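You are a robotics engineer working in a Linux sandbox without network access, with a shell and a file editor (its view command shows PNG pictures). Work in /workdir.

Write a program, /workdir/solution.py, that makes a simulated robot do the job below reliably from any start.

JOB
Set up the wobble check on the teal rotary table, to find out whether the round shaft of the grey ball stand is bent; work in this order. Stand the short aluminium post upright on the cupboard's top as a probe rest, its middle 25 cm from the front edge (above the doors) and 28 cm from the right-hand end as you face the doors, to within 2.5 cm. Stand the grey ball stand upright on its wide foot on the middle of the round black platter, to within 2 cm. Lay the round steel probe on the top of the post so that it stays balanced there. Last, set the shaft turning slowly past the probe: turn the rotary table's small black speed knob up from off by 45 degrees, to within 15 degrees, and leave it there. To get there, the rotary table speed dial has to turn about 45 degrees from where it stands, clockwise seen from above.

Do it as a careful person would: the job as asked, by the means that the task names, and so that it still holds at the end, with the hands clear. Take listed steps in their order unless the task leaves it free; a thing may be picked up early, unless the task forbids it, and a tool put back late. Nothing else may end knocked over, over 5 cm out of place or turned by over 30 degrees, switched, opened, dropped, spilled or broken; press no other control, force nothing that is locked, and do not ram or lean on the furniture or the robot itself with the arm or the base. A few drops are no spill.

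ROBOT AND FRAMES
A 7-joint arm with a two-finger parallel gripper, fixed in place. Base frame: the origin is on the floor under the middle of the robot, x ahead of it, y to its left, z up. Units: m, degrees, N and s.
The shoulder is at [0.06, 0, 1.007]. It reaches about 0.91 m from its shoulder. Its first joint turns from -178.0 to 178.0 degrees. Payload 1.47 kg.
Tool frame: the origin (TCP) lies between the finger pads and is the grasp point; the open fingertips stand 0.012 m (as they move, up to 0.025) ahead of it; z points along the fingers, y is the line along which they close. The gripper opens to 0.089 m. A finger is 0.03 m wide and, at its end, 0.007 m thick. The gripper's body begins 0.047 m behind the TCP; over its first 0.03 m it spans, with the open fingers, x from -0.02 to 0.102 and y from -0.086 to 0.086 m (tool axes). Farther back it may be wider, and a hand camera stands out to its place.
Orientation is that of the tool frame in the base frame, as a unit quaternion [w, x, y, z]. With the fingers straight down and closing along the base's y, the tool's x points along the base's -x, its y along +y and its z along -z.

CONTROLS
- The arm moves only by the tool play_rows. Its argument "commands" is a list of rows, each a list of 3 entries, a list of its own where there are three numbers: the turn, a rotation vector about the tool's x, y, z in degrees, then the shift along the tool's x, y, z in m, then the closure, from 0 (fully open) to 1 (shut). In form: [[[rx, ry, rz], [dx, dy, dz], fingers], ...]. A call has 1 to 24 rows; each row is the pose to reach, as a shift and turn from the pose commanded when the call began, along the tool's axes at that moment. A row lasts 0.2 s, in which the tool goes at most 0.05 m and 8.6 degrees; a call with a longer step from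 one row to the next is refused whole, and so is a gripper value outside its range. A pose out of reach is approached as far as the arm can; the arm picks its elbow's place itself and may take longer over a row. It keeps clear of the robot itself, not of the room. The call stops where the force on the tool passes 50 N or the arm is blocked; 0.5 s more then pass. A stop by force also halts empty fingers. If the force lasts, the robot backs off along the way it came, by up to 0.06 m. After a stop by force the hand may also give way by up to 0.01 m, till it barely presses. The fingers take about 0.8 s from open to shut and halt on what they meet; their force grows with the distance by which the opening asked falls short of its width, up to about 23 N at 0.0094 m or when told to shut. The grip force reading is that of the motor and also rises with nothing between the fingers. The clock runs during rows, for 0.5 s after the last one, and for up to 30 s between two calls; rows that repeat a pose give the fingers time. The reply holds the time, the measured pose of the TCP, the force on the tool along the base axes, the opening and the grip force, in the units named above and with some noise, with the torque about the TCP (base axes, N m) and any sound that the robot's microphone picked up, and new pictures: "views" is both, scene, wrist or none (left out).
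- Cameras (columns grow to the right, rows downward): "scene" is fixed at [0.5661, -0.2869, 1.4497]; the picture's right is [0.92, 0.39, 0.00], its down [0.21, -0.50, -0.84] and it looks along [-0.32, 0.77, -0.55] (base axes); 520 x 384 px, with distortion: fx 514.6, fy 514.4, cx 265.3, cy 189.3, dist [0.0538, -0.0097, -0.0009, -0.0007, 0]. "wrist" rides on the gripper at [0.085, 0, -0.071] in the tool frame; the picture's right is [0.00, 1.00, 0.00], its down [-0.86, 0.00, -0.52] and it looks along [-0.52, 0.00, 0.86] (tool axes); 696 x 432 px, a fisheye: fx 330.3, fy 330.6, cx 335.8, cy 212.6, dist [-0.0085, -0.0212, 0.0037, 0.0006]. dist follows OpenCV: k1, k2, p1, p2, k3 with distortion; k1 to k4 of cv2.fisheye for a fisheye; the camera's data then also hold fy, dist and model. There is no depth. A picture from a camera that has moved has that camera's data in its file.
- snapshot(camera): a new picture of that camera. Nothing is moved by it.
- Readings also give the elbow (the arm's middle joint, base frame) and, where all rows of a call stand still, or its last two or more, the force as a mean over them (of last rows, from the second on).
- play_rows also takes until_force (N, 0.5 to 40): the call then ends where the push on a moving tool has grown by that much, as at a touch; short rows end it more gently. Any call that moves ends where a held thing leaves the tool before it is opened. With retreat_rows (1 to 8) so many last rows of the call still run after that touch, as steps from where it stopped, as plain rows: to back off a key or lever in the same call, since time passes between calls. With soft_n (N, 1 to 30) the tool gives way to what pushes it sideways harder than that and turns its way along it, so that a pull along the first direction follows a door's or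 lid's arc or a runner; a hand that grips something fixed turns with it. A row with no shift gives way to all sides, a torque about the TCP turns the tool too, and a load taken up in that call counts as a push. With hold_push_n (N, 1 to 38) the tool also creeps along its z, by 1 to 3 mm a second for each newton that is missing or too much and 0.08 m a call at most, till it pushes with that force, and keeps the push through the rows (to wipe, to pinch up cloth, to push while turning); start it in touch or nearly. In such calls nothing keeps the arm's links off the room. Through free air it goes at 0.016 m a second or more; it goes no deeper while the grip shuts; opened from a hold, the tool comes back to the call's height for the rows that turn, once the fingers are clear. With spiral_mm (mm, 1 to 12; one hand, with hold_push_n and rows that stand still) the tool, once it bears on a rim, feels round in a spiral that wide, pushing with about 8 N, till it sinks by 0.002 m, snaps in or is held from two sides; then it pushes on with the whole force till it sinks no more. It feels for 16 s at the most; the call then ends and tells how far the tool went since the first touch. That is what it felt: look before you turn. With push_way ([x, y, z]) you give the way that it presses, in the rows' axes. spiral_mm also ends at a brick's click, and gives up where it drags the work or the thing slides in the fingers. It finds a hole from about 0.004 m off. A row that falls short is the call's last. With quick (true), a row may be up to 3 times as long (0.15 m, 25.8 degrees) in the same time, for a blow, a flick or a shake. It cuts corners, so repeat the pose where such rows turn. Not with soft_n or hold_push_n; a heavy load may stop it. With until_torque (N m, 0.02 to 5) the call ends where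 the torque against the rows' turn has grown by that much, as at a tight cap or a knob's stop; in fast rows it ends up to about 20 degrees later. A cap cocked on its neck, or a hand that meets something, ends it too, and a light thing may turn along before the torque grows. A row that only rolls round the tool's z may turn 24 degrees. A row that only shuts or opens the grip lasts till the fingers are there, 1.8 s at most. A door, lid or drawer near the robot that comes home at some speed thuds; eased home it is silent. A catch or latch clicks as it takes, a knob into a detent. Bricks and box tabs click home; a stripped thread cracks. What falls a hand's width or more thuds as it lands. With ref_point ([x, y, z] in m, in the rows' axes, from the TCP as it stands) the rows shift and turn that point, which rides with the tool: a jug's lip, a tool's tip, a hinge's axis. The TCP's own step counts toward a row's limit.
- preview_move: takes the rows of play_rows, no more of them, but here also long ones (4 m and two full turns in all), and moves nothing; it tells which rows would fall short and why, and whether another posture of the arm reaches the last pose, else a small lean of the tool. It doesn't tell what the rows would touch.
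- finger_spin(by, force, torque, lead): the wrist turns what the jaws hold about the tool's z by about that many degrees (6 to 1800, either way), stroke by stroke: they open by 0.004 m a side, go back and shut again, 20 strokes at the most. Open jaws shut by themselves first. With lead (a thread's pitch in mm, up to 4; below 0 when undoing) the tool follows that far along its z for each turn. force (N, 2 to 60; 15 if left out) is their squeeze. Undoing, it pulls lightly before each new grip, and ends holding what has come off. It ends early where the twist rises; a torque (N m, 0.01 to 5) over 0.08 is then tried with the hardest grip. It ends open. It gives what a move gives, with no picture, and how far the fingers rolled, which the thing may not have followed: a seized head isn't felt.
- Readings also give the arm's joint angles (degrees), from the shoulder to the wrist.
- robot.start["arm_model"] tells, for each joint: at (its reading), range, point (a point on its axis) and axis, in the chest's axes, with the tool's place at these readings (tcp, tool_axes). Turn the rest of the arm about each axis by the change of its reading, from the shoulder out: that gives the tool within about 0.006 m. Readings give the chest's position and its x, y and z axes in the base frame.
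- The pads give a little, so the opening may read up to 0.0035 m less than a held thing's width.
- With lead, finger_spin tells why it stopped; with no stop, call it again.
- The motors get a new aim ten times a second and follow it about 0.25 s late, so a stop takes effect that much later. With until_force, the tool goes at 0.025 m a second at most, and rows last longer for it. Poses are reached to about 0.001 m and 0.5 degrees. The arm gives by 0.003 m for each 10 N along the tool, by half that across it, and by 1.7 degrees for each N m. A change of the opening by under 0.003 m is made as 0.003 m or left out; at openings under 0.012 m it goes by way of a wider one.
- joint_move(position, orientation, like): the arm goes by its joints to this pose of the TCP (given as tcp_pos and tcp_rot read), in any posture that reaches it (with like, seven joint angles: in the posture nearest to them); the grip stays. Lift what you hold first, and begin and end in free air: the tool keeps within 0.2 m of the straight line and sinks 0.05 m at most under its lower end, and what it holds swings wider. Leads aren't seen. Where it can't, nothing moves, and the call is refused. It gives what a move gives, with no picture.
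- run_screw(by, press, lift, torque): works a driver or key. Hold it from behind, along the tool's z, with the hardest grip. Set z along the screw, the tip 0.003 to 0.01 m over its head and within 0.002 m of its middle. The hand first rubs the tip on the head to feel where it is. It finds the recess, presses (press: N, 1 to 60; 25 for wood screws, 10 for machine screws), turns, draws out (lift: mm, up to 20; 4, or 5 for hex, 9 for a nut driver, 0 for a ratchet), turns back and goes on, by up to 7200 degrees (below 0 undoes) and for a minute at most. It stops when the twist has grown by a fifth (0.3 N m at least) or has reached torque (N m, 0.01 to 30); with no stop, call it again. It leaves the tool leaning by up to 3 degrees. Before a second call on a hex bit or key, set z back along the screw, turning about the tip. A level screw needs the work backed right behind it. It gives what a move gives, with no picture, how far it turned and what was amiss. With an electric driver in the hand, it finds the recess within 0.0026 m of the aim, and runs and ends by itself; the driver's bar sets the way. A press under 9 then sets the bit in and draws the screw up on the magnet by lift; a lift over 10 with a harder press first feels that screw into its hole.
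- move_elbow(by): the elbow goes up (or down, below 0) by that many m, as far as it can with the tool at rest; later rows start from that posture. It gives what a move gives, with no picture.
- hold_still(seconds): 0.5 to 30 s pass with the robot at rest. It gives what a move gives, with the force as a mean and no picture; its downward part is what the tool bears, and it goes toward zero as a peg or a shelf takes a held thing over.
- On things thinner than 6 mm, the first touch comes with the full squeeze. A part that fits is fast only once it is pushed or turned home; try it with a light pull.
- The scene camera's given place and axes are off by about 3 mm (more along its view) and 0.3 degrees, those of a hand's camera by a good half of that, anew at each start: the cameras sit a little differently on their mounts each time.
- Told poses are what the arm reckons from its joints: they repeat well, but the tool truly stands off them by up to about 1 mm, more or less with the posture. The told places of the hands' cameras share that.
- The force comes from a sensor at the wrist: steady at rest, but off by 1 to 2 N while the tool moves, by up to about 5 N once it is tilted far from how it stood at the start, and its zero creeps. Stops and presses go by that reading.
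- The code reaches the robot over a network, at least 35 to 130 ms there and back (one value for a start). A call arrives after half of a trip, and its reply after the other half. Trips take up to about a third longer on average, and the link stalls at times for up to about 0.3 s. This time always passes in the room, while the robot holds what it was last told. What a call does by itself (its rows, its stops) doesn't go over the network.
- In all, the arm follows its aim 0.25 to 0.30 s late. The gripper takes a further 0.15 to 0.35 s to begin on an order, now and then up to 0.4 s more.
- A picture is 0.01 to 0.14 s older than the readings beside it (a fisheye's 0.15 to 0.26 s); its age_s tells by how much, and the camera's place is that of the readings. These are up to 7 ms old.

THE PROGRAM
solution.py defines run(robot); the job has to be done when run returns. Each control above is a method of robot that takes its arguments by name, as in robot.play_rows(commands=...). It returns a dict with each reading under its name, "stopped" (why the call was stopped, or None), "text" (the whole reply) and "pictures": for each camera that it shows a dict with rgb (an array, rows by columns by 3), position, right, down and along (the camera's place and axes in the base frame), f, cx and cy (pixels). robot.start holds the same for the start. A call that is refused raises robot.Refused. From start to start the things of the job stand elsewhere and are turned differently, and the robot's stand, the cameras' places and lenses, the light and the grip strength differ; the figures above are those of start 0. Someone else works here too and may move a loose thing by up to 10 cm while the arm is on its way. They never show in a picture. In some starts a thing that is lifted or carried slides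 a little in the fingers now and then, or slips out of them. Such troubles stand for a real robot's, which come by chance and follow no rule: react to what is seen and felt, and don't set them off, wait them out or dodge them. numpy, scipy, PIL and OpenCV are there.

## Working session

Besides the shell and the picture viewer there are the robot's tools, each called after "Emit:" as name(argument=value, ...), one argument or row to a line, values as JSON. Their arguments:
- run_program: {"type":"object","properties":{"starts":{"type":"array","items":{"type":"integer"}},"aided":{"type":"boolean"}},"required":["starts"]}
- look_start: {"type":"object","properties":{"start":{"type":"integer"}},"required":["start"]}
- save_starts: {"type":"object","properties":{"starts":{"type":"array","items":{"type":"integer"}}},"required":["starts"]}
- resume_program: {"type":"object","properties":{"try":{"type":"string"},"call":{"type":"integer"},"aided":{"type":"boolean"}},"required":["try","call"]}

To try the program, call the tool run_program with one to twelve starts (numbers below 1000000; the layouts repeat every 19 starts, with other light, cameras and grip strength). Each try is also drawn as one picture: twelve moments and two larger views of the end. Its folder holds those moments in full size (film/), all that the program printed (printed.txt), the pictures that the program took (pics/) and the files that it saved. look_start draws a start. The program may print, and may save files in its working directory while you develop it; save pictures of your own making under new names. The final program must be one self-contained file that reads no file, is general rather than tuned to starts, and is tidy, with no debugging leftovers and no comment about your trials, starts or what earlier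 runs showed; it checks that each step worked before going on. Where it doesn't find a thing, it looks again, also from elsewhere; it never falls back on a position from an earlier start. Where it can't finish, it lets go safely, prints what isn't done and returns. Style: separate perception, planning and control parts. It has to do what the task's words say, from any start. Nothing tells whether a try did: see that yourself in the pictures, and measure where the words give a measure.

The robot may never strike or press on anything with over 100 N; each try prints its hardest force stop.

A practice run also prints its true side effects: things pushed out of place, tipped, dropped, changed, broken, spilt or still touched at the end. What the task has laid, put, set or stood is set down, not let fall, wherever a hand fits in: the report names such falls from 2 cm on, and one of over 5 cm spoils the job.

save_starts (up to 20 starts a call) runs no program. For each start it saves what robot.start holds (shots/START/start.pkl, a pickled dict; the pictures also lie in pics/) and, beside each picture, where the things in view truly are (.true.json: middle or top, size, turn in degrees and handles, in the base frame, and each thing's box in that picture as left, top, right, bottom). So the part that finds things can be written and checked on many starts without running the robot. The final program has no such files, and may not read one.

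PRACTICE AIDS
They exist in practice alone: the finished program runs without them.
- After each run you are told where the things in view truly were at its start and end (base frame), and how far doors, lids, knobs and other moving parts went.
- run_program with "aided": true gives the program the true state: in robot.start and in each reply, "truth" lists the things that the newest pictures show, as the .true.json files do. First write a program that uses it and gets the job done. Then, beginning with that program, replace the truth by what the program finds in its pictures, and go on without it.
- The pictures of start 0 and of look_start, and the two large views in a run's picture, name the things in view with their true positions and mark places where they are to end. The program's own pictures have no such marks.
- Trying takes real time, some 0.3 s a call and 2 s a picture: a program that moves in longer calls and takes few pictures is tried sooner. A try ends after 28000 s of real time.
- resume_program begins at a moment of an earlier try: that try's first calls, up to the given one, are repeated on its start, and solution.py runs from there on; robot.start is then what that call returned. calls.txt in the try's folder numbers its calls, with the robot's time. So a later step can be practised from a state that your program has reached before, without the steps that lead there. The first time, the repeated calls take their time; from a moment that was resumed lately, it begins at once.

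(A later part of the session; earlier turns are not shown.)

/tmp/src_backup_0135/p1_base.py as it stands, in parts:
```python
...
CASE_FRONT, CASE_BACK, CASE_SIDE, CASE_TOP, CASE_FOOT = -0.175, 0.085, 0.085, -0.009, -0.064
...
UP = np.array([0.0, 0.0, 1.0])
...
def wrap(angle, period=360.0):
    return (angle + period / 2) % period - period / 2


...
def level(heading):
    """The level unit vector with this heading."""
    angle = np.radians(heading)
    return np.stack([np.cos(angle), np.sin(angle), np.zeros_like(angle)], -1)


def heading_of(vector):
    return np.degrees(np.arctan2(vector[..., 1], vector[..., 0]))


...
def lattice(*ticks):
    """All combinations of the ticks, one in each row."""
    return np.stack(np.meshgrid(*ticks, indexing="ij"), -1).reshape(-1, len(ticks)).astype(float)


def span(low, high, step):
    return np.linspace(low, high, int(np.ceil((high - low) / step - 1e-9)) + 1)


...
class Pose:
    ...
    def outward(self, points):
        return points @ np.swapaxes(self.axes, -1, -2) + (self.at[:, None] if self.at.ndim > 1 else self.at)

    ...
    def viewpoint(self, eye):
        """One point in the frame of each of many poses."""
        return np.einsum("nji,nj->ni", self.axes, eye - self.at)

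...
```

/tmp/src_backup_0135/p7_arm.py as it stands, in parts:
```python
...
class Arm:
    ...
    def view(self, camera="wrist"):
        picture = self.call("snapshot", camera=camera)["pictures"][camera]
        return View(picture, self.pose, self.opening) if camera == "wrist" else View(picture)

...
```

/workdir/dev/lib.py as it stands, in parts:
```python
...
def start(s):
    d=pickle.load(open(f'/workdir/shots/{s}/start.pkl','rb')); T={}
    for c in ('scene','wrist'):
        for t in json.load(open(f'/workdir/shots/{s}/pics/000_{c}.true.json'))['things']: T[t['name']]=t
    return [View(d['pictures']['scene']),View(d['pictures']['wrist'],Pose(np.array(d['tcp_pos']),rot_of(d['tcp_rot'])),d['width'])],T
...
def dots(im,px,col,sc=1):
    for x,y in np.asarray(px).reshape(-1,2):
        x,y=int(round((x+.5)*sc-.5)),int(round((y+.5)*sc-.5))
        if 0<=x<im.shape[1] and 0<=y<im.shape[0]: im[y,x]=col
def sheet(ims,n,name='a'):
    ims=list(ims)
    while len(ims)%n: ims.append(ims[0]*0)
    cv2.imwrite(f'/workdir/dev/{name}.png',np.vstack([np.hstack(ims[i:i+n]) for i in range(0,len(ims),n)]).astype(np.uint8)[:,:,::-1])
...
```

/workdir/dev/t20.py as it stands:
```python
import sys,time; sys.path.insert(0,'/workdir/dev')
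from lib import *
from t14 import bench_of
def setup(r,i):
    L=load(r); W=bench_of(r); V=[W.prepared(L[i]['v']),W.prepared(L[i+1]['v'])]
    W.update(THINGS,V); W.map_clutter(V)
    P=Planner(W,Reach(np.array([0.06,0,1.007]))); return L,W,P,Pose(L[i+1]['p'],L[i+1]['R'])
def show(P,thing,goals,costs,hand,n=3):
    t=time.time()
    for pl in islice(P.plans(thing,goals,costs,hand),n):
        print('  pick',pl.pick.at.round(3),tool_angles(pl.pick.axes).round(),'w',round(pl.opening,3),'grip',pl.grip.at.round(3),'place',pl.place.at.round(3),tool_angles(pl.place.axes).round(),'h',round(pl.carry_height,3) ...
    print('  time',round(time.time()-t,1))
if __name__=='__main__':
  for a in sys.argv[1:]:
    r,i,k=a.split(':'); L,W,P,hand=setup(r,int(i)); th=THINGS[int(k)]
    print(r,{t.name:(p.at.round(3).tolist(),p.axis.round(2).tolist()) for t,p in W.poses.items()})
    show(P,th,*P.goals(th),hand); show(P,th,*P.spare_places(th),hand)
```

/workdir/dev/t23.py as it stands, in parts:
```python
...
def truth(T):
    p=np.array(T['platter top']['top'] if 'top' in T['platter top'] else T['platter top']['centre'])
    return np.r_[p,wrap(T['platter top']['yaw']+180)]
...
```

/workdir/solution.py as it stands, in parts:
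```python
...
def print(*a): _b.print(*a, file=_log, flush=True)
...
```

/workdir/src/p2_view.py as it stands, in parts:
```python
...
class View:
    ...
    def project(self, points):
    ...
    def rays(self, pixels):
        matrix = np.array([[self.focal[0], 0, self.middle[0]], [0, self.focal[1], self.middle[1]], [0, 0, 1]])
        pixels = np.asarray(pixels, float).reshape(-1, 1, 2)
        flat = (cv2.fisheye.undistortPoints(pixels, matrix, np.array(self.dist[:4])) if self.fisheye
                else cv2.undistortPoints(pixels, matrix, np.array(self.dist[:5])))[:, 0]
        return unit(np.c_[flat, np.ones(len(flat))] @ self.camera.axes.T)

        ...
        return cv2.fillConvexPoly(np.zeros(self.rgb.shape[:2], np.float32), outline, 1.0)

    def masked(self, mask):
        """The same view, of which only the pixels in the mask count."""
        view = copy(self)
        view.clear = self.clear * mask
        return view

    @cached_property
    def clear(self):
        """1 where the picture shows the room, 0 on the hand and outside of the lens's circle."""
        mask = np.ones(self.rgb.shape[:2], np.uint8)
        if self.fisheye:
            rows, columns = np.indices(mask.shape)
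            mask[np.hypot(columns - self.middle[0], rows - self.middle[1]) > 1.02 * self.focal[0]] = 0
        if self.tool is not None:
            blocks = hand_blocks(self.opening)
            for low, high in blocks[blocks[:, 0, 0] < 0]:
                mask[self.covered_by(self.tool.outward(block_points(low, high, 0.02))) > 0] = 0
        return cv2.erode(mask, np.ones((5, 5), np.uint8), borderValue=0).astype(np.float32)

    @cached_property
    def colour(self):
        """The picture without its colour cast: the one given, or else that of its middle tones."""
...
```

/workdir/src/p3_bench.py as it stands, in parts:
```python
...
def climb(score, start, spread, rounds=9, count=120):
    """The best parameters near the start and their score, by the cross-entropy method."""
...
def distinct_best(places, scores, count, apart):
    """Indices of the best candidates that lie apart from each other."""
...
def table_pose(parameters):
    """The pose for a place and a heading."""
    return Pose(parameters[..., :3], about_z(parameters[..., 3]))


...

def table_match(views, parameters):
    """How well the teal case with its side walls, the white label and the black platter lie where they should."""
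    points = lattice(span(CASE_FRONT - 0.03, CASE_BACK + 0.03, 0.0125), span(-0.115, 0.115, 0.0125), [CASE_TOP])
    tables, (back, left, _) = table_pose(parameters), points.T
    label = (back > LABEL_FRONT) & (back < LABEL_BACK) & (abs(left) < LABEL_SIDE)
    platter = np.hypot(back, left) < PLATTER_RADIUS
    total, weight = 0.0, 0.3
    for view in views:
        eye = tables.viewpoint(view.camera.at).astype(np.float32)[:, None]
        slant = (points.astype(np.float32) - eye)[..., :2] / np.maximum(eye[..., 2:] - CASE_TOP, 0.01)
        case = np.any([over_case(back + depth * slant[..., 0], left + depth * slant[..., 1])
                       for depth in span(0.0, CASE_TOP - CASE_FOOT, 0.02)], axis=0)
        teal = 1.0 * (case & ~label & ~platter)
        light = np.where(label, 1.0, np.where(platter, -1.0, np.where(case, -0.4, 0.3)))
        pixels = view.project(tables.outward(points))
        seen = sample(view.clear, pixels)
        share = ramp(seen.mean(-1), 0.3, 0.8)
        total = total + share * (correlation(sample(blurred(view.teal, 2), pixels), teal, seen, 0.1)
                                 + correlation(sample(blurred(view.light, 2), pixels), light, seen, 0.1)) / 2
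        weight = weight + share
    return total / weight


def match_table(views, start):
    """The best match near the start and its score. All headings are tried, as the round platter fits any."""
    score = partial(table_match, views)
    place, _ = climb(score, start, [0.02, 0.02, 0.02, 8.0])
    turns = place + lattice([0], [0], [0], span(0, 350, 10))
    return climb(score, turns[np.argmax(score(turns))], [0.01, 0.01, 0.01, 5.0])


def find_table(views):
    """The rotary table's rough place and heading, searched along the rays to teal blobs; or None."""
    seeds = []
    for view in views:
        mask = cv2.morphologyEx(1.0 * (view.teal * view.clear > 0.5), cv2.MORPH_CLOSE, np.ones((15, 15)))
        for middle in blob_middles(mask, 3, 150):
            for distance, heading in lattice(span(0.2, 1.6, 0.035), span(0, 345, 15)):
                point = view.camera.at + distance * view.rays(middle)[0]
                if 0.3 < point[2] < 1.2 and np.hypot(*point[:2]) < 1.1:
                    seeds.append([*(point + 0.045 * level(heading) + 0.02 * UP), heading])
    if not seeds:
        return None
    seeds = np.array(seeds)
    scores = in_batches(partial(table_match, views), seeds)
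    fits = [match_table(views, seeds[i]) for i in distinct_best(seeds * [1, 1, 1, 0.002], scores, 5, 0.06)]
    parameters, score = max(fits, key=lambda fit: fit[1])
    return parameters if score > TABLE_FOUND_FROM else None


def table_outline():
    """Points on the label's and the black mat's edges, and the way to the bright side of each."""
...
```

View /workdir/runs/019_start409/film.png

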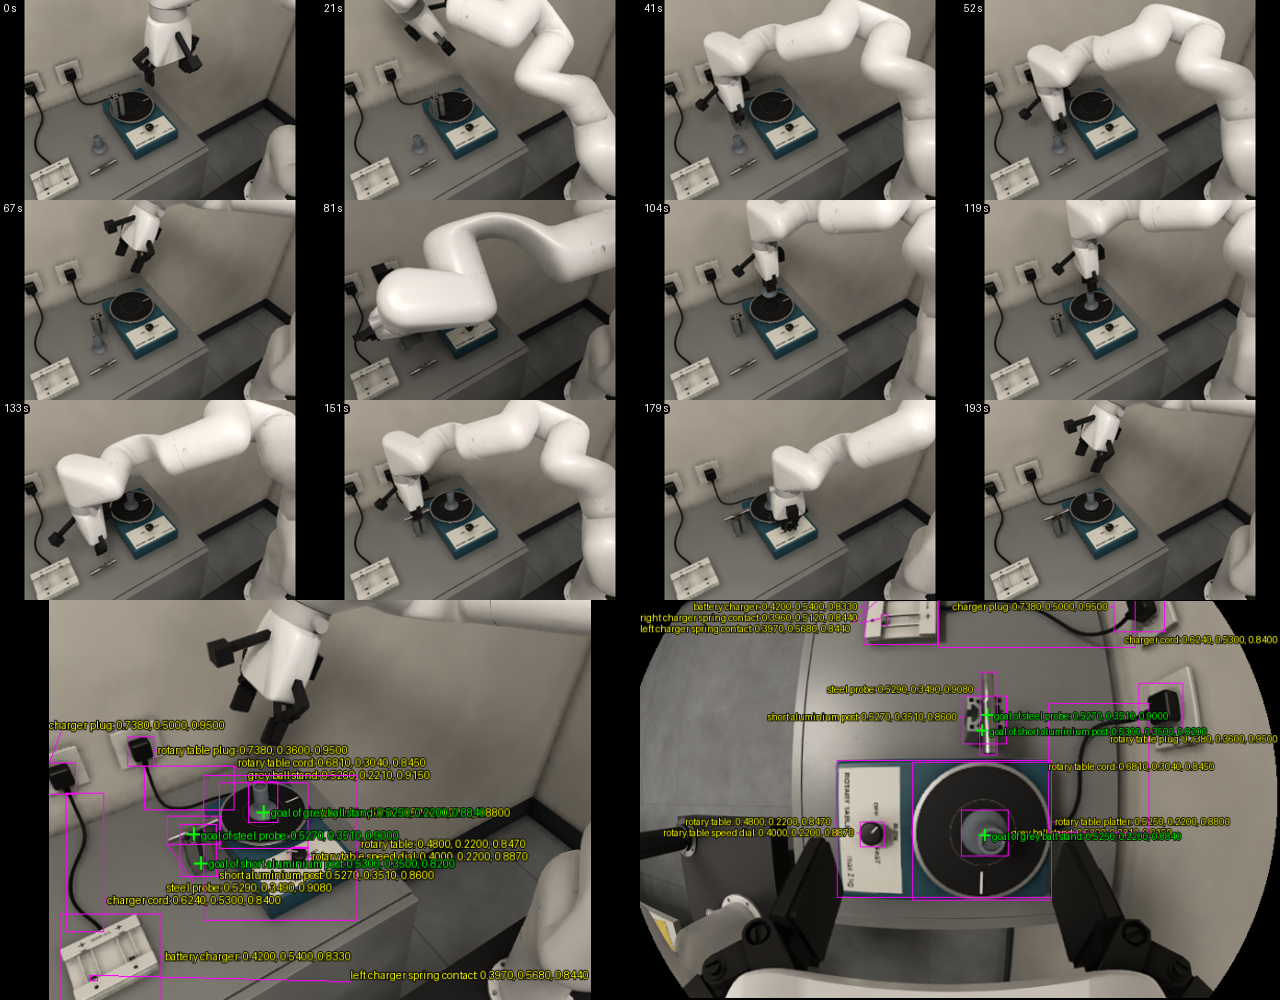

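Emit:
save_starts(
  starts=[409,114,428,447,466,485,504,523,542,561,580,599,412,413,414,415,416,417,418,419],
)

```text
shots/409: start.pkl, pics/000_scene.true.json, pics/000_wrist.true.json
shots/114: start.pkl, pics/000_scene.true.json, pics/000_wrist.true.json
shots/428: start.pkl, pics/000_scene.true.json, pics/000_wrist.true.json
shots/447: start.pkl, pics/000_scene.true.json, pics/000_wrist.true.json
shots/466: start.pkl, pics/000_scene.true.json, pics/000_wrist.true.json
shots/485: start.pkl, pics/000_scene.true.json, pics/000_wrist.true.json
shots/504: start.pkl, pics/000_scene.true.json, pics/000_wrist.true.json
shots/523: start.pkl, pics/000_scene.true.json, pics/000_wrist.true.json
shots/542: start.pkl, pics/000_scene.true.json, pics/000_wrist.true.json
shots/561: start.pkl, pics/000_scene.true.json, pics/000_wrist.true.json
shots/580: start.pkl, pics/000_scene.true.json, pics/000_wrist.true.json
shots/599: start.pkl, pics/000_scene.true.json, pics/000_wrist.true.json
shots/412: start.pkl, pics/000_scene.true.json, pics/000_wrist.true.json
shots/413: start.pkl, pics/000_scene.true.json, pics/000_wrist.true.json
shots/414: start.pkl, pics/000_scene.true.json, pics/000_wrist.true.json
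shots/415: start.pkl, pics/000_scene.true.json, pics/000_wrist.true.json
shots/416: start.pkl, pics/000_scene.true.json, pics/000_wrist.true.json
shots/417: start.pkl, pics/000_scene.true.json, pics/000_wrist.true.json
shots/418: start.pkl, pics/000_scene.true.json, pics/000_wrist.true.json
shots/419: start.pkl, pics/000_scene.true.json, pics/000_wrist.true.json
```

```bash
cd /workdir; cat dev/t23.py; ls shots | wc -l
```

```text
import sys,time,os; sys.path.insert(0,'/workdir/dev')
from lib import *
def truth(T):
    p=np.array(T['platter top']['top'] if 'top' in T['platter top'] else T['platter top']['centre'])
    return np.r_[p,wrap(T['platter top']['yaw']+180)]
if __name__=='__main__':
  o=[]
  for s in sys.argv[1:] or sorted(os.listdir('shots'),key=int):
    V,T=start(int(s)); t=time.time(); r=find_table(V); true=truth(T)
    if r is None: o.append(f'{s}:NONE'); continue
    e=1000*np.linalg.norm((r-true)[:3]); h=wrap(r[3]-true[3])
    o.append(f"{s}:{e:.0f}mm/{h:.0f}/{table_match(V,r[None])[0]:.2f}"+('!!' if e>30 or abs(h)>10 else ''))
  print(' '.join(o), round(time.time()-t,1))
79
```

```bash
cd /workdir; OMP_NUM_THREADS=1 python3 dev/t23.py 409 114 428 447 466 485 504 523 542 561 & OMP_NUM_THREADS=1 python3 dev/t23.py 580 599 412 413 414 415 416 417 418 419; wait; cat > dev/t32.py <<'EOF'
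import sys; sys.path.insert(0,'/workdir/dev')
from t23 import *
s=int(sys.argv[1]); V,T=start(s); true=truth(T); r=find_table(V)
print(true,r.round(3))
for v in V: print([table_match([v],p[None]).round(2) for p in (true,r)])
print(match_table(V,true))
ims=[]
for v in V:
    im=v.rgb.copy()
    for p,c in ((true,(0,255,0)),(r,(255,0,0))): dots(im,v.project(table_pose(p).outward(table_outline()[0])),c)
    ims+=[cv2.resize(im,(600,400)),cv2.resize(np.repeat((v.teal*v.clear)[...,None],3,2)*255,(600,400))]
sheet(ims,2)
EOF
OMP_NUM_THREADS=1 python3 dev/t32.py 409
```

```text
409:16mm/-179/0.57!! 114:9mm/0/0.67 428:5mm/-1/0.66 447:7mm/-0/0.67 466:0mm/-0/0.70 485:9mm/0/0.67 504:6mm/-0/0.69 523:26mm/2/0.66 542:4mm/1/0.66 561:12mm/-1/0.67 1.6
[0.525 0.22  0.884 0.   ] [  0.538   0.214   0.879 180.667]
[array([0.59]), array([0.5])]
[array([0.58]), array([0.52])]
(array([ 0.52428224,  0.21546936,  0.88264958, -0.45170589]), 0.6913921856389793)Traceback (most recent call last):
  File "/workdir/dev/t23.py", line 9, in <module>
    V,T=start(int(s)); t=time.time(); r=find_table(V); true=truth(T)
                                                            ~~~~~^^^
  File "/workdir/dev/t23.py", line 4, in truth
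    p=np.array(T['platter top']['top'] if 'top' in T['platter top'] else T['platter top']['centre'])
                                                   ~^^^^^^^^^^^^^^^
KeyError: 'platter top'
```

View /workdir/dev/a.png

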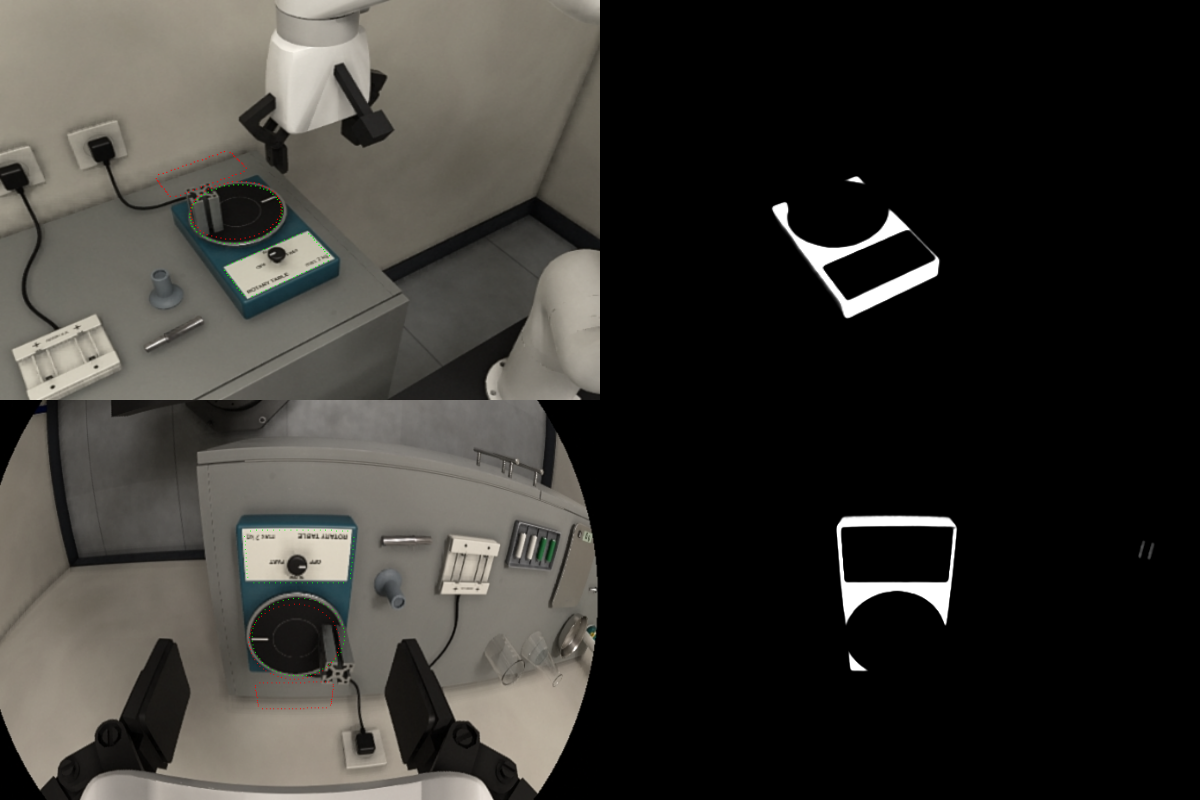

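```bash
cd /workdir; python3 - <<'EOF'
def sub(p,a,b):
    s=open(p).read(); assert s.count(a)==1,(p,a,s.count(a)); open(p,'w').write(s.replace(a,b))
sub('src/p3_bench.py','''    """The best match near the start and its score. All headings are tried, as the round platter fits any."""
    score = partial(table_match, views)
    place, _ = climb(score, start, [0.02, 0.02, 0.02, 8.0])
    turns = place + lattice([0], [0], [0], span(0, 350, 10))
    return climb(score, turns[np.argmax(score(turns))], [0.01, 0.01, 0.01, 5.0])
''','''    """The best match near the start and its score. Other headings are tried too, as the round platter fits any."""
    score = partial(table_match, views)
    place, _ = climb(score, start, [0.02, 0.02, 0.02, 8.0])
    turns = np.array([[*place[:3], heading] for heading in facing_the_robot(place)])
    return max((climb(score, turns[i], [0.01, 0.01, 0.01, 5.0])
                for i in distinct_best(turns, score(turns), 3, 35.0)), key=lambda fit: fit[1])
''')
sub('src/p3_bench.py','''def match_table(views, start):''','''def facing_the_robot(place):
    """The headings that the table can have at a place, as its front is the end nearer to the robot."""
    return heading_of(place) + span(-90, 90, 10)


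def match_table(views, start):''')
sub('src/p3_bench.py','''            for distance, heading in lattice(span(0.2, 1.6, 0.035), span(0, 345, 15)):
                point = view.camera.at + distance * view.rays(middle)[0]
                if 0.3 < point[2] < 1.2 and np.hypot(*point[:2]) < 1.1:
                    seeds.append([*(point + 0.045 * level(heading) + 0.02 * UP), heading])
''','''            for point in view.camera.at + span(0.2, 1.6, 0.035)[:, None] * view.rays(middle):
                if 0.3 < point[2] < 1.2 and np.hypot(*point[:2]) < 1.1:
                    seeds += [[*(point + 0.045 * level(heading) + 0.02 * UP), heading]
                              for heading in facing_the_robot(point)]
''')
s=open('dev/t23.py').read()
s=s.replace("V,T=start(int(s)); t=time.time(); r=find_table(V); true=truth(T)","V,T=start(int(s)); t=time.time(); r=find_table(V)\n    if 'platter top' not in T: o.append(f'{s}:(no truth){None if r is None else r.round(3).tolist()}'); continue\n    true=truth(T)")
open('dev/t23.py','w').write(s)
EOF
S=($(ls shots)); OMP_NUM_THREADS=1 python3 dev/t23.py ${S[@]:0:40} & OMP_NUM_THREADS=1 python3 dev/t23.py ${S[@]:40}; wait
```

```text
326:4mm/-1/0.68 327:6mm/-0/0.69 328:3mm/0/0.67 329:8mm/-0/0.64 330:7mm/1/0.70 331:4mm/0/0.69 332:4mm/-0/0.68 333:8mm/0/0.69 334:11mm/-0/0.69 335:1mm/0/0.67 336:6mm/-1/0.69 337:3mm/-0/0.70 338:4mm/-0/0.67 339:6mm/-0/0.69 4:6mm/0/0.68 409:5mm/-0/0.69 412:9mm/0/0.69 413:5mm/0/0.68 414:3mm/-0/0.65 415:5mm/-0/0.71 416:7mm/-1/0.69 417:5mm/-0/0.68 418:7mm/-2/0.68 419:2mm/-0/0.68 428:5mm/-1/0.66 447:7mm/-0/0.67 466:0mm/-0/0.70 485:9mm/0/0.67 5:7mm/-0/0.70 504:7mm/-0/0.69 523:26mm/2/0.66 542:4mm/1/0.66 561:12mm/-1/0.67 580:(no truth)[0.519, 0.217, 0.89, -1.305] 599:438mm/86/0.48!! 6:3mm/2/0.67 7:3mm/0/0.68 8:5mm/1/0.66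 9:6mm/-1/0.70 2.5
0:2mm/-0/0.66 1:9mm/-1/0.68 10:7mm/1/0.69 11:8mm/0/0.67 114:9mm/0/0.67 12:4mm/1/0.67 13:2mm/-0/0.66 14:5mm/1/0.69 15:7mm/0/0.68 16:3mm/-2/0.69 17:4mm/-0/0.66 18:15mm/-0/0.68 2:9mm/-0/0.68 3:6mm/-3/0.68 300:9mm/1/0.66 301:5mm/1/0.68 302:2mm/0/0.66 303:5mm/1/0.69 304:9mm/0/0.64 305:5mm/-1/0.69 306:5mm/-3/0.67 307:2mm/0/0.62 308:4mm/0/0.66 309:5mm/1/0.69 310:4mm/0/0.67 311:4mm/-1/0.67 312:5mm/-1/0.66 313:3mm/-1/0.67 314:4mm/-1/0.67 315:9mm/-1/0.67 316:8mm/-0/0.69 317:1mm/1/0.70 318:6mm/-1/0.68 319:10mm/0/0.71 320:3mm/-0/0.68 321:3mm/-1/0.71 322:12mm/-1/0.68 323:4mm/0/0.69 324:3mm/0/0.69 325:7mm/0/0.70 2.7
```

```bash
cd /workdir; OMP_NUM_THREADS=1 python3 dev/t32.py 599
```

```text
[0.525 0.22  0.884 0.   ] [ 7.2800e-01 -7.7000e-02  6.3300e-01  8.6073e+01]
[array([0.6]), array([0.48])]
[array([0.54]), array([0.])]
(array([ 0.52613193,  0.21573933,  0.88047024, -0.30420176]), 0.6626997527096438)
```

View /workdir/dev/a.png

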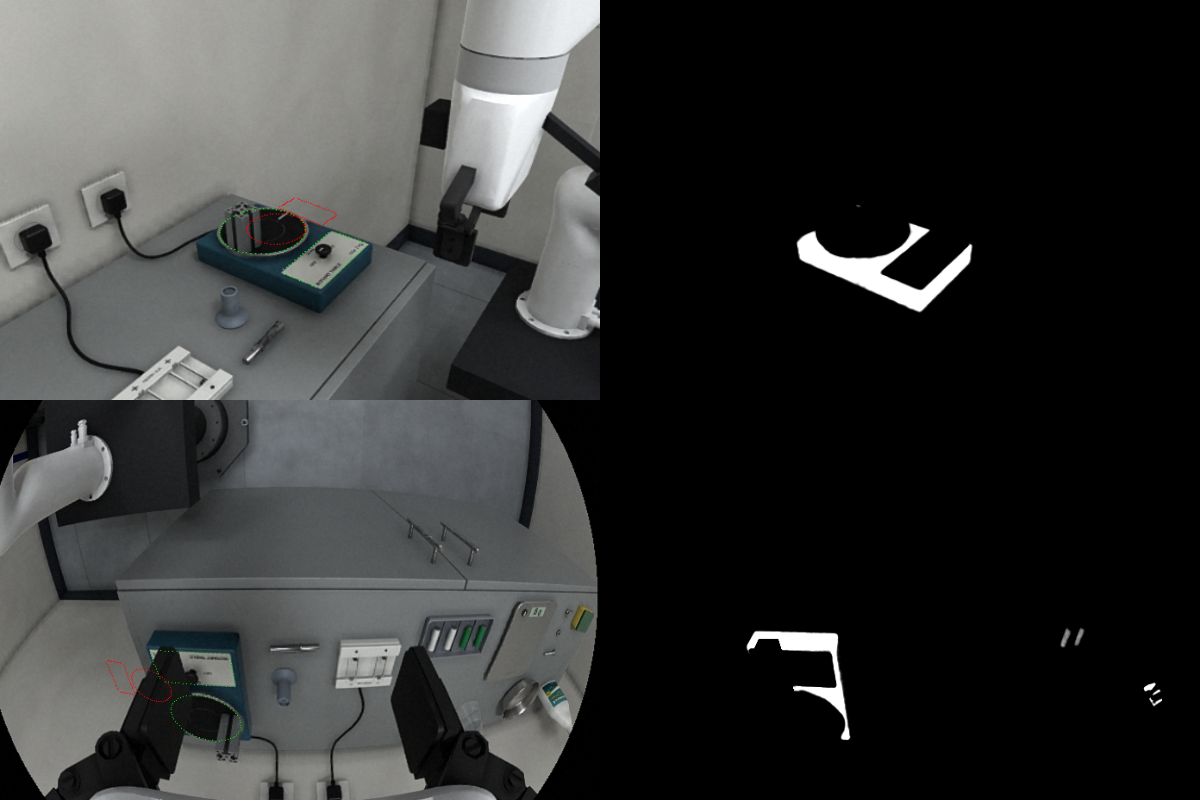

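```bash
cd /workdir; python3 - <<'EOF'
def sub(p,a,b):
    s=open(p).read(); assert s.count(a)==1,(p,a,s.count(a)); open(p,'w').write(s.replace(a,b))
sub('src/p2_view.py','''    @cached_property
    def slate(self):''','''    @cached_property
    def teal_rays(self):
        """Rays through up to 200 of the teal pixels, evenly picked."""
        pixels = np.argwhere(self.teal * self.clear > 0.8)[:, ::-1]
        return self.rays(pixels[::max(len(pixels) // 200 + 1, 10)]) if len(pixels) else np.zeros((0, 3))

    @cached_property
    def slate(self):''')
sub('src/p3_bench.py','''def table_match(views, parameters):''','''def teal_explained(views, tables):
    """For each pose of the table, the share of all teal pixels whose rays meet its case."""
    faces = np.array([[CASE_FRONT, -CASE_SIDE, CASE_FOOT], [CASE_BACK, CASE_SIDE, CASE_TOP]]) + [[-0.005], [0.005]]
    hits = []
    for view in views:
        depths = (faces[:, None] - tables.viewpoint(view.camera.at))[:, :, None] / (view.teal_rays @ tables.axes + 1e-9)
        hits.append(depths.min(0).max(-1) < depths.max(0).min(-1))
    return np.hstack(hits).sum(1) / (np.hstack(hits).shape[1] + 1)


def table_match(views, parameters):''')
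sub('src/p3_bench.py','''    return total / weight


def facing''','''    return total / weight * teal_explained(views, tables)


def facing''')
EOF
S=($(ls shots)); OMP_NUM_THREADS=1 python3 dev/t23.py ${S[@]:0:40} & OMP_NUM_THREADS=1 python3 dev/t23.py ${S[@]:40}; wait; cat dev/t22.py
```

```text
326:4mm/-1/0.68 327:7mm/-0/0.69 328:4mm/0/0.67 329:8mm/-0/0.64 330:7mm/0/0.69 331:4mm/0/0.69 332:4mm/-0/0.68 333:8mm/0/0.68 334:11mm/-0/0.69 335:1mm/0/0.67 336:6mm/-1/0.69 337:3mm/-0/0.70 338:4mm/-0/0.67 339:7mm/-0/0.69 4:6mm/0/0.67 409:5mm/-0/0.69 412:9mm/-0/0.68 413:5mm/0/0.68 414:3mm/-0/0.64 415:5mm/-0/0.71 416:7mm/-1/0.69 417:5mm/-0/0.68 418:7mm/-2/0.67 419:2mm/-0/0.68 428:5mm/-1/0.65 447:7mm/-0/0.67 466:0mm/-0/0.70 485:9mm/0/0.67 5:7mm/-0/0.69 504:6mm/-0/0.69 523:26mm/2/0.65 542:4mm/1/0.66 561:12mm/-1/0.63 580:(no truth)[0.519, 0.217, 0.89, -1.352] 599:6mm/-0/0.65 6:3mm/2/0.67 7:3mm/0/0.67 8:5mm/1/0.66 9:6mm/-1/0.61 3.1
0:2mm/-0/0.65 1:9mm/-1/0.68 10:7mm/1/0.67 11:7mm/0/0.67 114:9mm/0/0.67 12:4mm/1/0.65 13:2mm/-0/0.66 14:5mm/1/0.68 15:7mm/0/0.67 16:3mm/-2/0.69 17:4mm/-0/0.66 18:15mm/-0/0.68 2:9mm/-1/0.67 3:5mm/-3/0.62 300:9mm/1/0.65 301:5mm/1/0.66 302:2mm/0/0.66 303:5mm/1/0.64 304:9mm/0/0.63 305:5mm/-1/0.68 306:6mm/-3/0.67 307:2mm/0/0.62 308:4mm/-0/0.65 309:5mm/1/0.68 310:4mm/0/0.66 311:3mm/-1/0.67 312:5mm/-1/0.66 313:3mm/-1/0.66 314:4mm/-1/0.66 315:9mm/-1/0.67 316:8mm/-0/0.68 317:1mm/1/0.69 318:6mm/-1/0.68 319:10mm/0/0.70 320:3mm/-0/0.67 321:3mm/-1/0.71 322:13mm/-1/0.67 323:4mm/0/0.68 324:3mm/0/0.69 325:8mm/0/0.69 3.0
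import sys,time; sys.path.insert(0,'/workdir/dev')
from t20 import *
for r in sys.argv[1:]:
    L=load(r); W=bench_of(r); T=W.bench.table; o=[]
    I=[i for i,l in enumerate(L) if 'survey' in l['tag'] and 'learn' not in l['tag']]
    for i in I[::2]:
        V=[W.prepared(L[i]['v']),W.prepared(L[i+1]['v'])]; t=time.time()
        s=np.r_[T.at,heading_of(T.axes[:,0])]
        f,sc=climb(lambda tries: table_match(V,tries), s,[0.01,0.01,0.0,2.0],rounds=6,count=64)
        o.append(f'{1000*np.linalg.norm(f[:2]-s[:2]):.1f}/{f[3]-s[3]:.1f}/{sc:.2f}')
    print(r,' '.join(o),round(time.time()-t,2))
```

Emit:
save_starts(
  starts=[1000,1001,1002,1003,1004,1005,1006,1007,1008,1009,1010,1011,1012,1013,1014,1015,1016,1017,1018,1019],
)

```text
shots/1000: start.pkl, pics/000_scene.true.json, pics/000_wrist.true.json
shots/1001: start.pkl, pics/000_scene.true.json, pics/000_wrist.true.json
shots/1002: start.pkl, pics/000_scene.true.json, pics/000_wrist.true.json
shots/1003: start.pkl, pics/000_scene.true.json, pics/000_wrist.true.json
shots/1004: start.pkl, pics/000_scene.true.json, pics/000_wrist.true.json
shots/1005: start.pkl, pics/000_scene.true.json, pics/000_wrist.true.json
shots/1006: start.pkl, pics/000_scene.true.json, pics/000_wrist.true.json
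shots/1007: start.pkl, pics/000_scene.true.json, pics/000_wrist.true.json
shots/1008: start.pkl, pics/000_scene.true.json, pics/000_wrist.true.json
shots/1009: start.pkl, pics/000_scene.true.json, pics/000_wrist.true.json
shots/1010: start.pkl, pics/000_scene.true.json, pics/000_wrist.true.json
shots/1011: start.pkl, pics/000_scene.true.json, pics/000_wrist.true.json
shots/1012: start.pkl, pics/000_scene.true.json, pics/000_wrist.true.json
shots/1013: start.pkl, pics/000_scene.true.json, pics/000_wrist.true.json
shots/1014: start.pkl, pics/000_scene.true.json, pics/000_wrist.true.json
shots/1015: start.pkl, pics/000_scene.true.json, pics/000_wrist.true.json
shots/1016: start.pkl, pics/000_scene.true.json, pics/000_wrist.true.json
shots/1017: start.pkl, pics/000_scene.true.json, pics/000_wrist.true.json
shots/1018: start.pkl, pics/000_scene.true.json, pics/000_wrist.true.json
shots/1019: start.pkl, pics/000_scene.true.json, pics/000_wrist.true.json
```

Emit:
save_starts(
  starts=[1020,1021,1022,1023,1024,1025,1026,1027,1028,1029,1030,1031,1032,1033,1034,1035,1036,1037,1038,1039],
)

```text
shots/1020: start.pkl, pics/000_scene.true.json, pics/000_wrist.true.json
shots/1021: start.pkl, pics/000_scene.true.json, pics/000_wrist.true.json
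shots/1022: start.pkl, pics/000_scene.true.json, pics/000_wrist.true.json
shots/1023: start.pkl, pics/000_scene.true.json, pics/000_wrist.true.json
shots/1024: start.pkl, pics/000_scene.true.json, pics/000_wrist.true.json
shots/1025: start.pkl, pics/000_scene.true.json, pics/000_wrist.true.json
shots/1026: start.pkl, pics/000_scene.true.json, pics/000_wrist.true.json
shots/1027: start.pkl, pics/000_scene.true.json, pics/000_wrist.true.json
shots/1028: start.pkl, pics/000_scene.true.json, pics/000_wrist.true.json
shots/1029: start.pkl, pics/000_scene.true.json, pics/000_wrist.true.json
shots/1030: start.pkl, pics/000_scene.true.json, pics/000_wrist.true.json
shots/1031: start.pkl, pics/000_scene.true.json, pics/000_wrist.true.json
shots/1032: start.pkl, pics/000_scene.true.json, pics/000_wrist.true.json
shots/1033: start.pkl, pics/000_scene.true.json, pics/000_wrist.true.json
shots/1034: start.pkl, pics/000_scene.true.json, pics/000_wrist.true.json
shots/1035: start.pkl, pics/000_scene.true.json, pics/000_wrist.true.json
shots/1036: start.pkl, pics/000_scene.true.json, pics/000_wrist.true.json
shots/1037: start.pkl, pics/000_scene.true.json, pics/000_wrist.true.json
shots/1038: start.pkl, pics/000_scene.true.json, pics/000_wrist.true.json
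shots/1039: start.pkl, pics/000_scene.true.json, pics/000_wrist.true.json
```

Emit:
save_starts(
  starts=[1040,1041,1042,1043,1044,1045,1046,1047,1048,1049,1050,1051,1052,1053,1054,1055,1056,1057,1058,1059],
)

```text
shots/1040: start.pkl, pics/000_scene.true.json, pics/000_wrist.true.json
shots/1041: start.pkl, pics/000_scene.true.json, pics/000_wrist.true.json
shots/1042: start.pkl, pics/000_scene.true.json, pics/000_wrist.true.json
shots/1043: start.pkl, pics/000_scene.true.json, pics/000_wrist.true.json
shots/1044: start.pkl, pics/000_scene.true.json, pics/000_wrist.true.json
shots/1045: start.pkl, pics/000_scene.true.json, pics/000_wrist.true.json
shots/1046: start.pkl, pics/000_scene.true.json, pics/000_wrist.true.json
shots/1047: start.pkl, pics/000_scene.true.json, pics/000_wrist.true.json
shots/1048: start.pkl, pics/000_scene.true.json, pics/000_wrist.true.json
shots/1049: start.pkl, pics/000_scene.true.json, pics/000_wrist.true.json
shots/1050: start.pkl, pics/000_scene.true.json, pics/000_wrist.true.json
shots/1051: start.pkl, pics/000_scene.true.json, pics/000_wrist.true.json
shots/1052: start.pkl, pics/000_scene.true.json, pics/000_wrist.true.json
shots/1053: start.pkl, pics/000_scene.true.json, pics/000_wrist.true.json
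shots/1054: start.pkl, pics/000_scene.true.json, pics/000_wrist.true.json
shots/1055: start.pkl, pics/000_scene.true.json, pics/000_wrist.true.json
shots/1056: start.pkl, pics/000_scene.true.json, pics/000_wrist.true.json
shots/1057: start.pkl, pics/000_scene.true.json, pics/000_wrist.true.json
shots/1058: start.pkl, pics/000_scene.true.json, pics/000_wrist.true.json
shots/1059: start.pkl, pics/000_scene.true.json, pics/000_wrist.true.json
```

Emit:
save_starts(
  starts=[1060,1061,1062,1063,1064,1065,1066,1067,1068,1069,1070,1071,1072,1073,1074,1075,1076,1077,1078,1079],
)

```text
shots/1060: start.pkl, pics/000_scene.true.json, pics/000_wrist.true.json
shots/1061: start.pkl, pics/000_scene.true.json, pics/000_wrist.true.json
shots/1062: start.pkl, pics/000_scene.true.json, pics/000_wrist.true.json
shots/1063: start.pkl, pics/000_scene.true.json, pics/000_wrist.true.json
shots/1064: start.pkl, pics/000_scene.true.json, pics/000_wrist.true.json
shots/1065: start.pkl, pics/000_scene.true.json, pics/000_wrist.true.json
shots/1066: start.pkl, pics/000_scene.true.json, pics/000_wrist.true.json
shots/1067: start.pkl, pics/000_scene.true.json, pics/000_wrist.true.json
shots/1068: start.pkl, pics/000_scene.true.json, pics/000_wrist.true.json
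shots/1069: start.pkl, pics/000_scene.true.json, pics/000_wrist.true.json
shots/1070: start.pkl, pics/000_scene.true.json, pics/000_wrist.true.json
shots/1071: start.pkl, pics/000_scene.true.json, pics/000_wrist.true.json
shots/1072: start.pkl, pics/000_scene.true.json, pics/000_wrist.true.json
shots/1073: start.pkl, pics/000_scene.true.json, pics/000_wrist.true.json
shots/1074: start.pkl, pics/000_scene.true.json, pics/000_wrist.true.json
shots/1075: start.pkl, pics/000_scene.true.json, pics/000_wrist.true.json
shots/1076: start.pkl, pics/000_scene.true.json, pics/000_wrist.true.json
shots/1077: start.pkl, pics/000_scene.true.json, pics/000_wrist.true.json
shots/1078: start.pkl, pics/000_scene.true.json, pics/000_wrist.true.json
shots/1079: start.pkl, pics/000_scene.true.json, pics/000_wrist.true.json
```

Emit:
save_starts(
  starts=[1080,1081,1082,1083,1084,1085,1086,1087,1088,1089,1090,1091,1092,1093,1094,1095,1096,1097,1098,1099],
)

```text
shots/1080: start.pkl, pics/000_scene.true.json, pics/000_wrist.true.json
shots/1081: start.pkl, pics/000_scene.true.json, pics/000_wrist.true.json
shots/1082: start.pkl, pics/000_scene.true.json, pics/000_wrist.true.json
shots/1083: start.pkl, pics/000_scene.true.json, pics/000_wrist.true.json
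shots/1084: start.pkl, pics/000_scene.true.json, pics/000_wrist.true.json
shots/1085: start.pkl, pics/000_scene.true.json, pics/000_wrist.true.json
shots/1086: start.pkl, pics/000_scene.true.json, pics/000_wrist.true.json
shots/1087: start.pkl, pics/000_scene.true.json, pics/000_wrist.true.json
shots/1088: start.pkl, pics/000_scene.true.json, pics/000_wrist.true.json
shots/1089: start.pkl, pics/000_scene.true.json, pics/000_wrist.true.json
shots/1090: start.pkl, pics/000_scene.true.json, pics/000_wrist.true.json
shots/1091: start.pkl, pics/000_scene.true.json, pics/000_wrist.true.json
shots/1092: start.pkl, pics/000_scene.true.json, pics/000_wrist.true.json
shots/1093: start.pkl, pics/000_scene.true.json, pics/000_wrist.true.json
shots/1094: start.pkl, pics/000_scene.true.json, pics/000_wrist.true.json
shots/1095: start.pkl, pics/000_scene.true.json, pics/000_wrist.true.json
shots/1096: start.pkl, pics/000_scene.true.json, pics/000_wrist.true.json
shots/1097: start.pkl, pics/000_scene.true.json, pics/000_wrist.true.json
shots/1098: start.pkl, pics/000_scene.true.json, pics/000_wrist.true.json
shots/1099: start.pkl, pics/000_scene.true.json, pics/000_wrist.true.json
```

Emit:
save_starts(
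  starts=[1100,1101,1102,1103,1104,1105,1106,1107,1108,1109,1110,1111,1112,1113,1114,1115,1116,1117,1118,1119],
)

```text
shots/1100: start.pkl, pics/000_scene.true.json, pics/000_wrist.true.json
shots/1101: start.pkl, pics/000_scene.true.json, pics/000_wrist.true.json
shots/1102: start.pkl, pics/000_scene.true.json, pics/000_wrist.true.json
shots/1103: start.pkl, pics/000_scene.true.json, pics/000_wrist.true.json
shots/1104: start.pkl, pics/000_scene.true.json, pics/000_wrist.true.json
shots/1105: start.pkl, pics/000_scene.true.json, pics/000_wrist.true.json
shots/1106: start.pkl, pics/000_scene.true.json, pics/000_wrist.true.json
shots/1107: start.pkl, pics/000_scene.true.json, pics/000_wrist.true.json
shots/1108: start.pkl, pics/000_scene.true.json, pics/000_wrist.true.json
shots/1109: start.pkl, pics/000_scene.true.json, pics/000_wrist.true.json
shots/1110: start.pkl, pics/000_scene.true.json, pics/000_wrist.true.json
shots/1111: start.pkl, pics/000_scene.true.json, pics/000_wrist.true.json
shots/1112: start.pkl, pics/000_scene.true.json, pics/000_wrist.true.json
shots/1113: start.pkl, pics/000_scene.true.json, pics/000_wrist.true.json
shots/1114: start.pkl, pics/000_scene.true.json, pics/000_wrist.true.json
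shots/1115: start.pkl, pics/000_scene.true.json, pics/000_wrist.true.json
shots/1116: start.pkl, pics/000_scene.true.json, pics/000_wrist.true.json
shots/1117: start.pkl, pics/000_scene.true.json, pics/000_wrist.true.json
shots/1118: start.pkl, pics/000_scene.true.json, pics/000_wrist.true.json
shots/1119: start.pkl, pics/000_scene.true.json, pics/000_wrist.true.json
```

```bash
cd /workdir; cat > dev/t33.py <<'EOF'
import sys; sys.path.insert(0,'/workdir/dev')
from t23 import *
E=[];Sc=[];P=[]
for s in range(int(sys.argv[1]),int(sys.argv[2])):
    V,T=start(s); r=find_table(V); P.append(V[1].tool.at)
    if r is None: print(s,'NONE'); continue
    sc=table_match(V,r[None])[0]
    if 'platter top' not in T: print(s,'no truth',r.round(3),round(sc,2)); continue
    true=truth(T); e=1000*np.linalg.norm((r-true)[:3]); h=wrap(r[3]-true[3]); E.append(e); Sc.append(sc)
    if e>20 or abs(h)>6 or sc<0.55: print(s,round(e),round(h),round(sc,2),(r-true).round(3))
print(np.percentile(E,[50,90,100]).round(),np.percentile(Sc,[0,10,50]).round(2),np.min(P,0),np.max(P,0))
EOF
export OMP_NUM_THREADS=1; python3 dev/t33.py 1000 1060 & python3 dev/t33.py 1060 1120; wait; python3 dev/t22.py $(ls runs | grep "^019\|^018\|start130") | cut -c1-200
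```

```text
1068 20 -1 0.66 [ 0.01  -0.014 -0.01  -0.895]
1074 25 0 0.67 [ 0.011 -0.009 -0.02   0.18 ]
1080 21 -1 0.69 [ 0.012 -0.002 -0.017 -0.912]
1112 no truth [ 0.525  0.219  0.88  -0.899] 0.65
[ 4. 12. 25.] [0.63 0.65 0.68] [ 0.0865 -0.0596  1.1448] [0.4415 0.4544 1.2422]
[ 5. 10. 16.] [0.61 0.64 0.68] [ 0.0818 -0.0535  1.142 ] [0.4789 0.4489 1.2498]
014_start130 0.9/-0.3/0.69 0.8/-0.4/0.67 0.7/-0.4/0.67 0.8/-0.2/0.67 1.2/-0.3/0.66 0.8/-0.4/0.66 0.09
018_start38 1.6/-0.2/0.69 1.6/-0.1/0.69 1.2/-0.4/0.69 1.4/-0.3/0.67 1.9/-0.3/0.67 1.5/-0.4/0.67 1.8/-0.4/0.67 0.08
018_start39 1.7/-0.3/0.69 1.6/-0.2/0.69 1.4/-0.2/0.69 1.9/-0.2/0.69 1.4/-0.3/0.69 2.1/-0.5/0.68 1.8/-0.2/0.67 1.3/-0.3/0.67 1.7/-0.3/0.67 1.9/-0.2/0.66 1.4/-0.3/0.66 0.09
018_start40 1.2/-0.5/0.69 1.6/-0.4/0.69 1.3/-0.5/0.69 1.4/-0.5/0.67 1.1/-0.4/0.67 1.3/-0.5/0.67 1.8/-0.5/0.67 0.09
018_start41 1.3/-0.2/0.69 1.2/-0.1/0.68 1.3/-0.2/0.67 1.5/-0.2/0.67 1.0/-0.2/0.66 1.3/-0.1/0.66 0.9/-0.1/0.66 1.2/-0.2/0.66 0.09
018_start42 0.8/-0.4/0.70 1.8/-0.0/0.69 1.4/-0.4/0.70 1.5/-0.6/0.68 1.0/-0.5/0.67 1.1/-0.2/0.62 0.5/0.1/0.62 1.5/-0.5/0.67 1.8/-0.0/0.62 1.0/-0.0/0.62 0.9/-0.5/0.66 0.9/-0.2/0.62 0.2/0.2/0.62 0.8/-0.4
018_start43 1.8/-0.8/0.71 1.5/-0.7/0.70 2.0/-0.9/0.68 1.8/-0.6/0.68 1.7/-1.0/0.67 2.1/-0.9/0.68 2.3/-0.6/0.68 0.09
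018_start44 1.4/-0.5/0.70 0.7/-0.6/0.69 1.2/-0.6/0.68 1.4/-0.7/0.67 1.4/-0.6/0.67 1.6/-0.6/0.67 0.09
018_start45 0.8/-0.7/0.71 0.9/-0.6/0.70 0.5/-0.5/0.70 0.8/-0.4/0.70 1.0/-0.5/0.70 0.7/-0.5/0.70 0.7/-0.5/0.70 0.7/-0.4/0.70 1.1/-0.5/0.70 0.8/-0.6/0.70 0.6/-0.4/0.70 1.0/-0.5/0.70 0.5/-0.6/0.70 0.08
019_start400 0.9/-0.4/0.70 1.0/-0.4/0.67 0.8/-0.5/0.68 0.9/-0.4/0.67 0.08
019_start401 2.0/-0.6/0.69 1.3/-0.5/0.67 2.3/-0.4/0.67 1.8/-0.4/0.67 0.09
019_start402 1.3/-0.3/0.70 1.5/-0.3/0.68 1.4/-0.3/0.67 1.7/-0.3/0.67 0.09
019_start403 1.2/-0.6/0.70 0.4/-0.4/0.68 1.8/-0.6/0.67 0.9/-0.4/0.68 0.08
019_start404 1.2/-0.5/0.69 1.4/-0.6/0.67 1.3/-0.5/0.67 1.9/-0.8/0.67 1.3/-0.5/0.67 0.08
019_start405 0.8/-0.2/0.69 0.3/-0.4/0.67 0.4/-0.5/0.67 0.3/-0.5/0.67 0.08
019_start406 1.0/-0.3/0.70 0.7/-0.3/0.68 0.9/-0.5/0.67 1.1/-0.3/0.67 1.0/-0.6/0.67 0.7/-0.4/0.67 0.09
019_start407 0.9/-0.3/0.70 1.3/-0.5/0.68 0.4/-0.3/0.68 1.1/-0.5/0.68 0.7/-0.3/0.68 0.09
019_start408 0.9/-0.6/0.70 1.1/-0.5/0.68 1.4/-0.5/0.68 1.4/-0.4/0.68 0.08
019_start409 1.3/-0.4/0.70 1.0/-0.3/0.69 0.8/-0.3/0.67 1.1/-0.4/0.67 0.7/-0.4/0.67 0.09
019_start410 2.1/-0.8/0.70 1.7/-0.7/0.68 1.2/-0.8/0.68 1.2/-0.5/0.68 0.09
019_start411 1.0/-0.4/0.70 1.2/-0.5/0.68 1.6/-0.5/0.67 0.7/-0.3/0.68 0.09
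```

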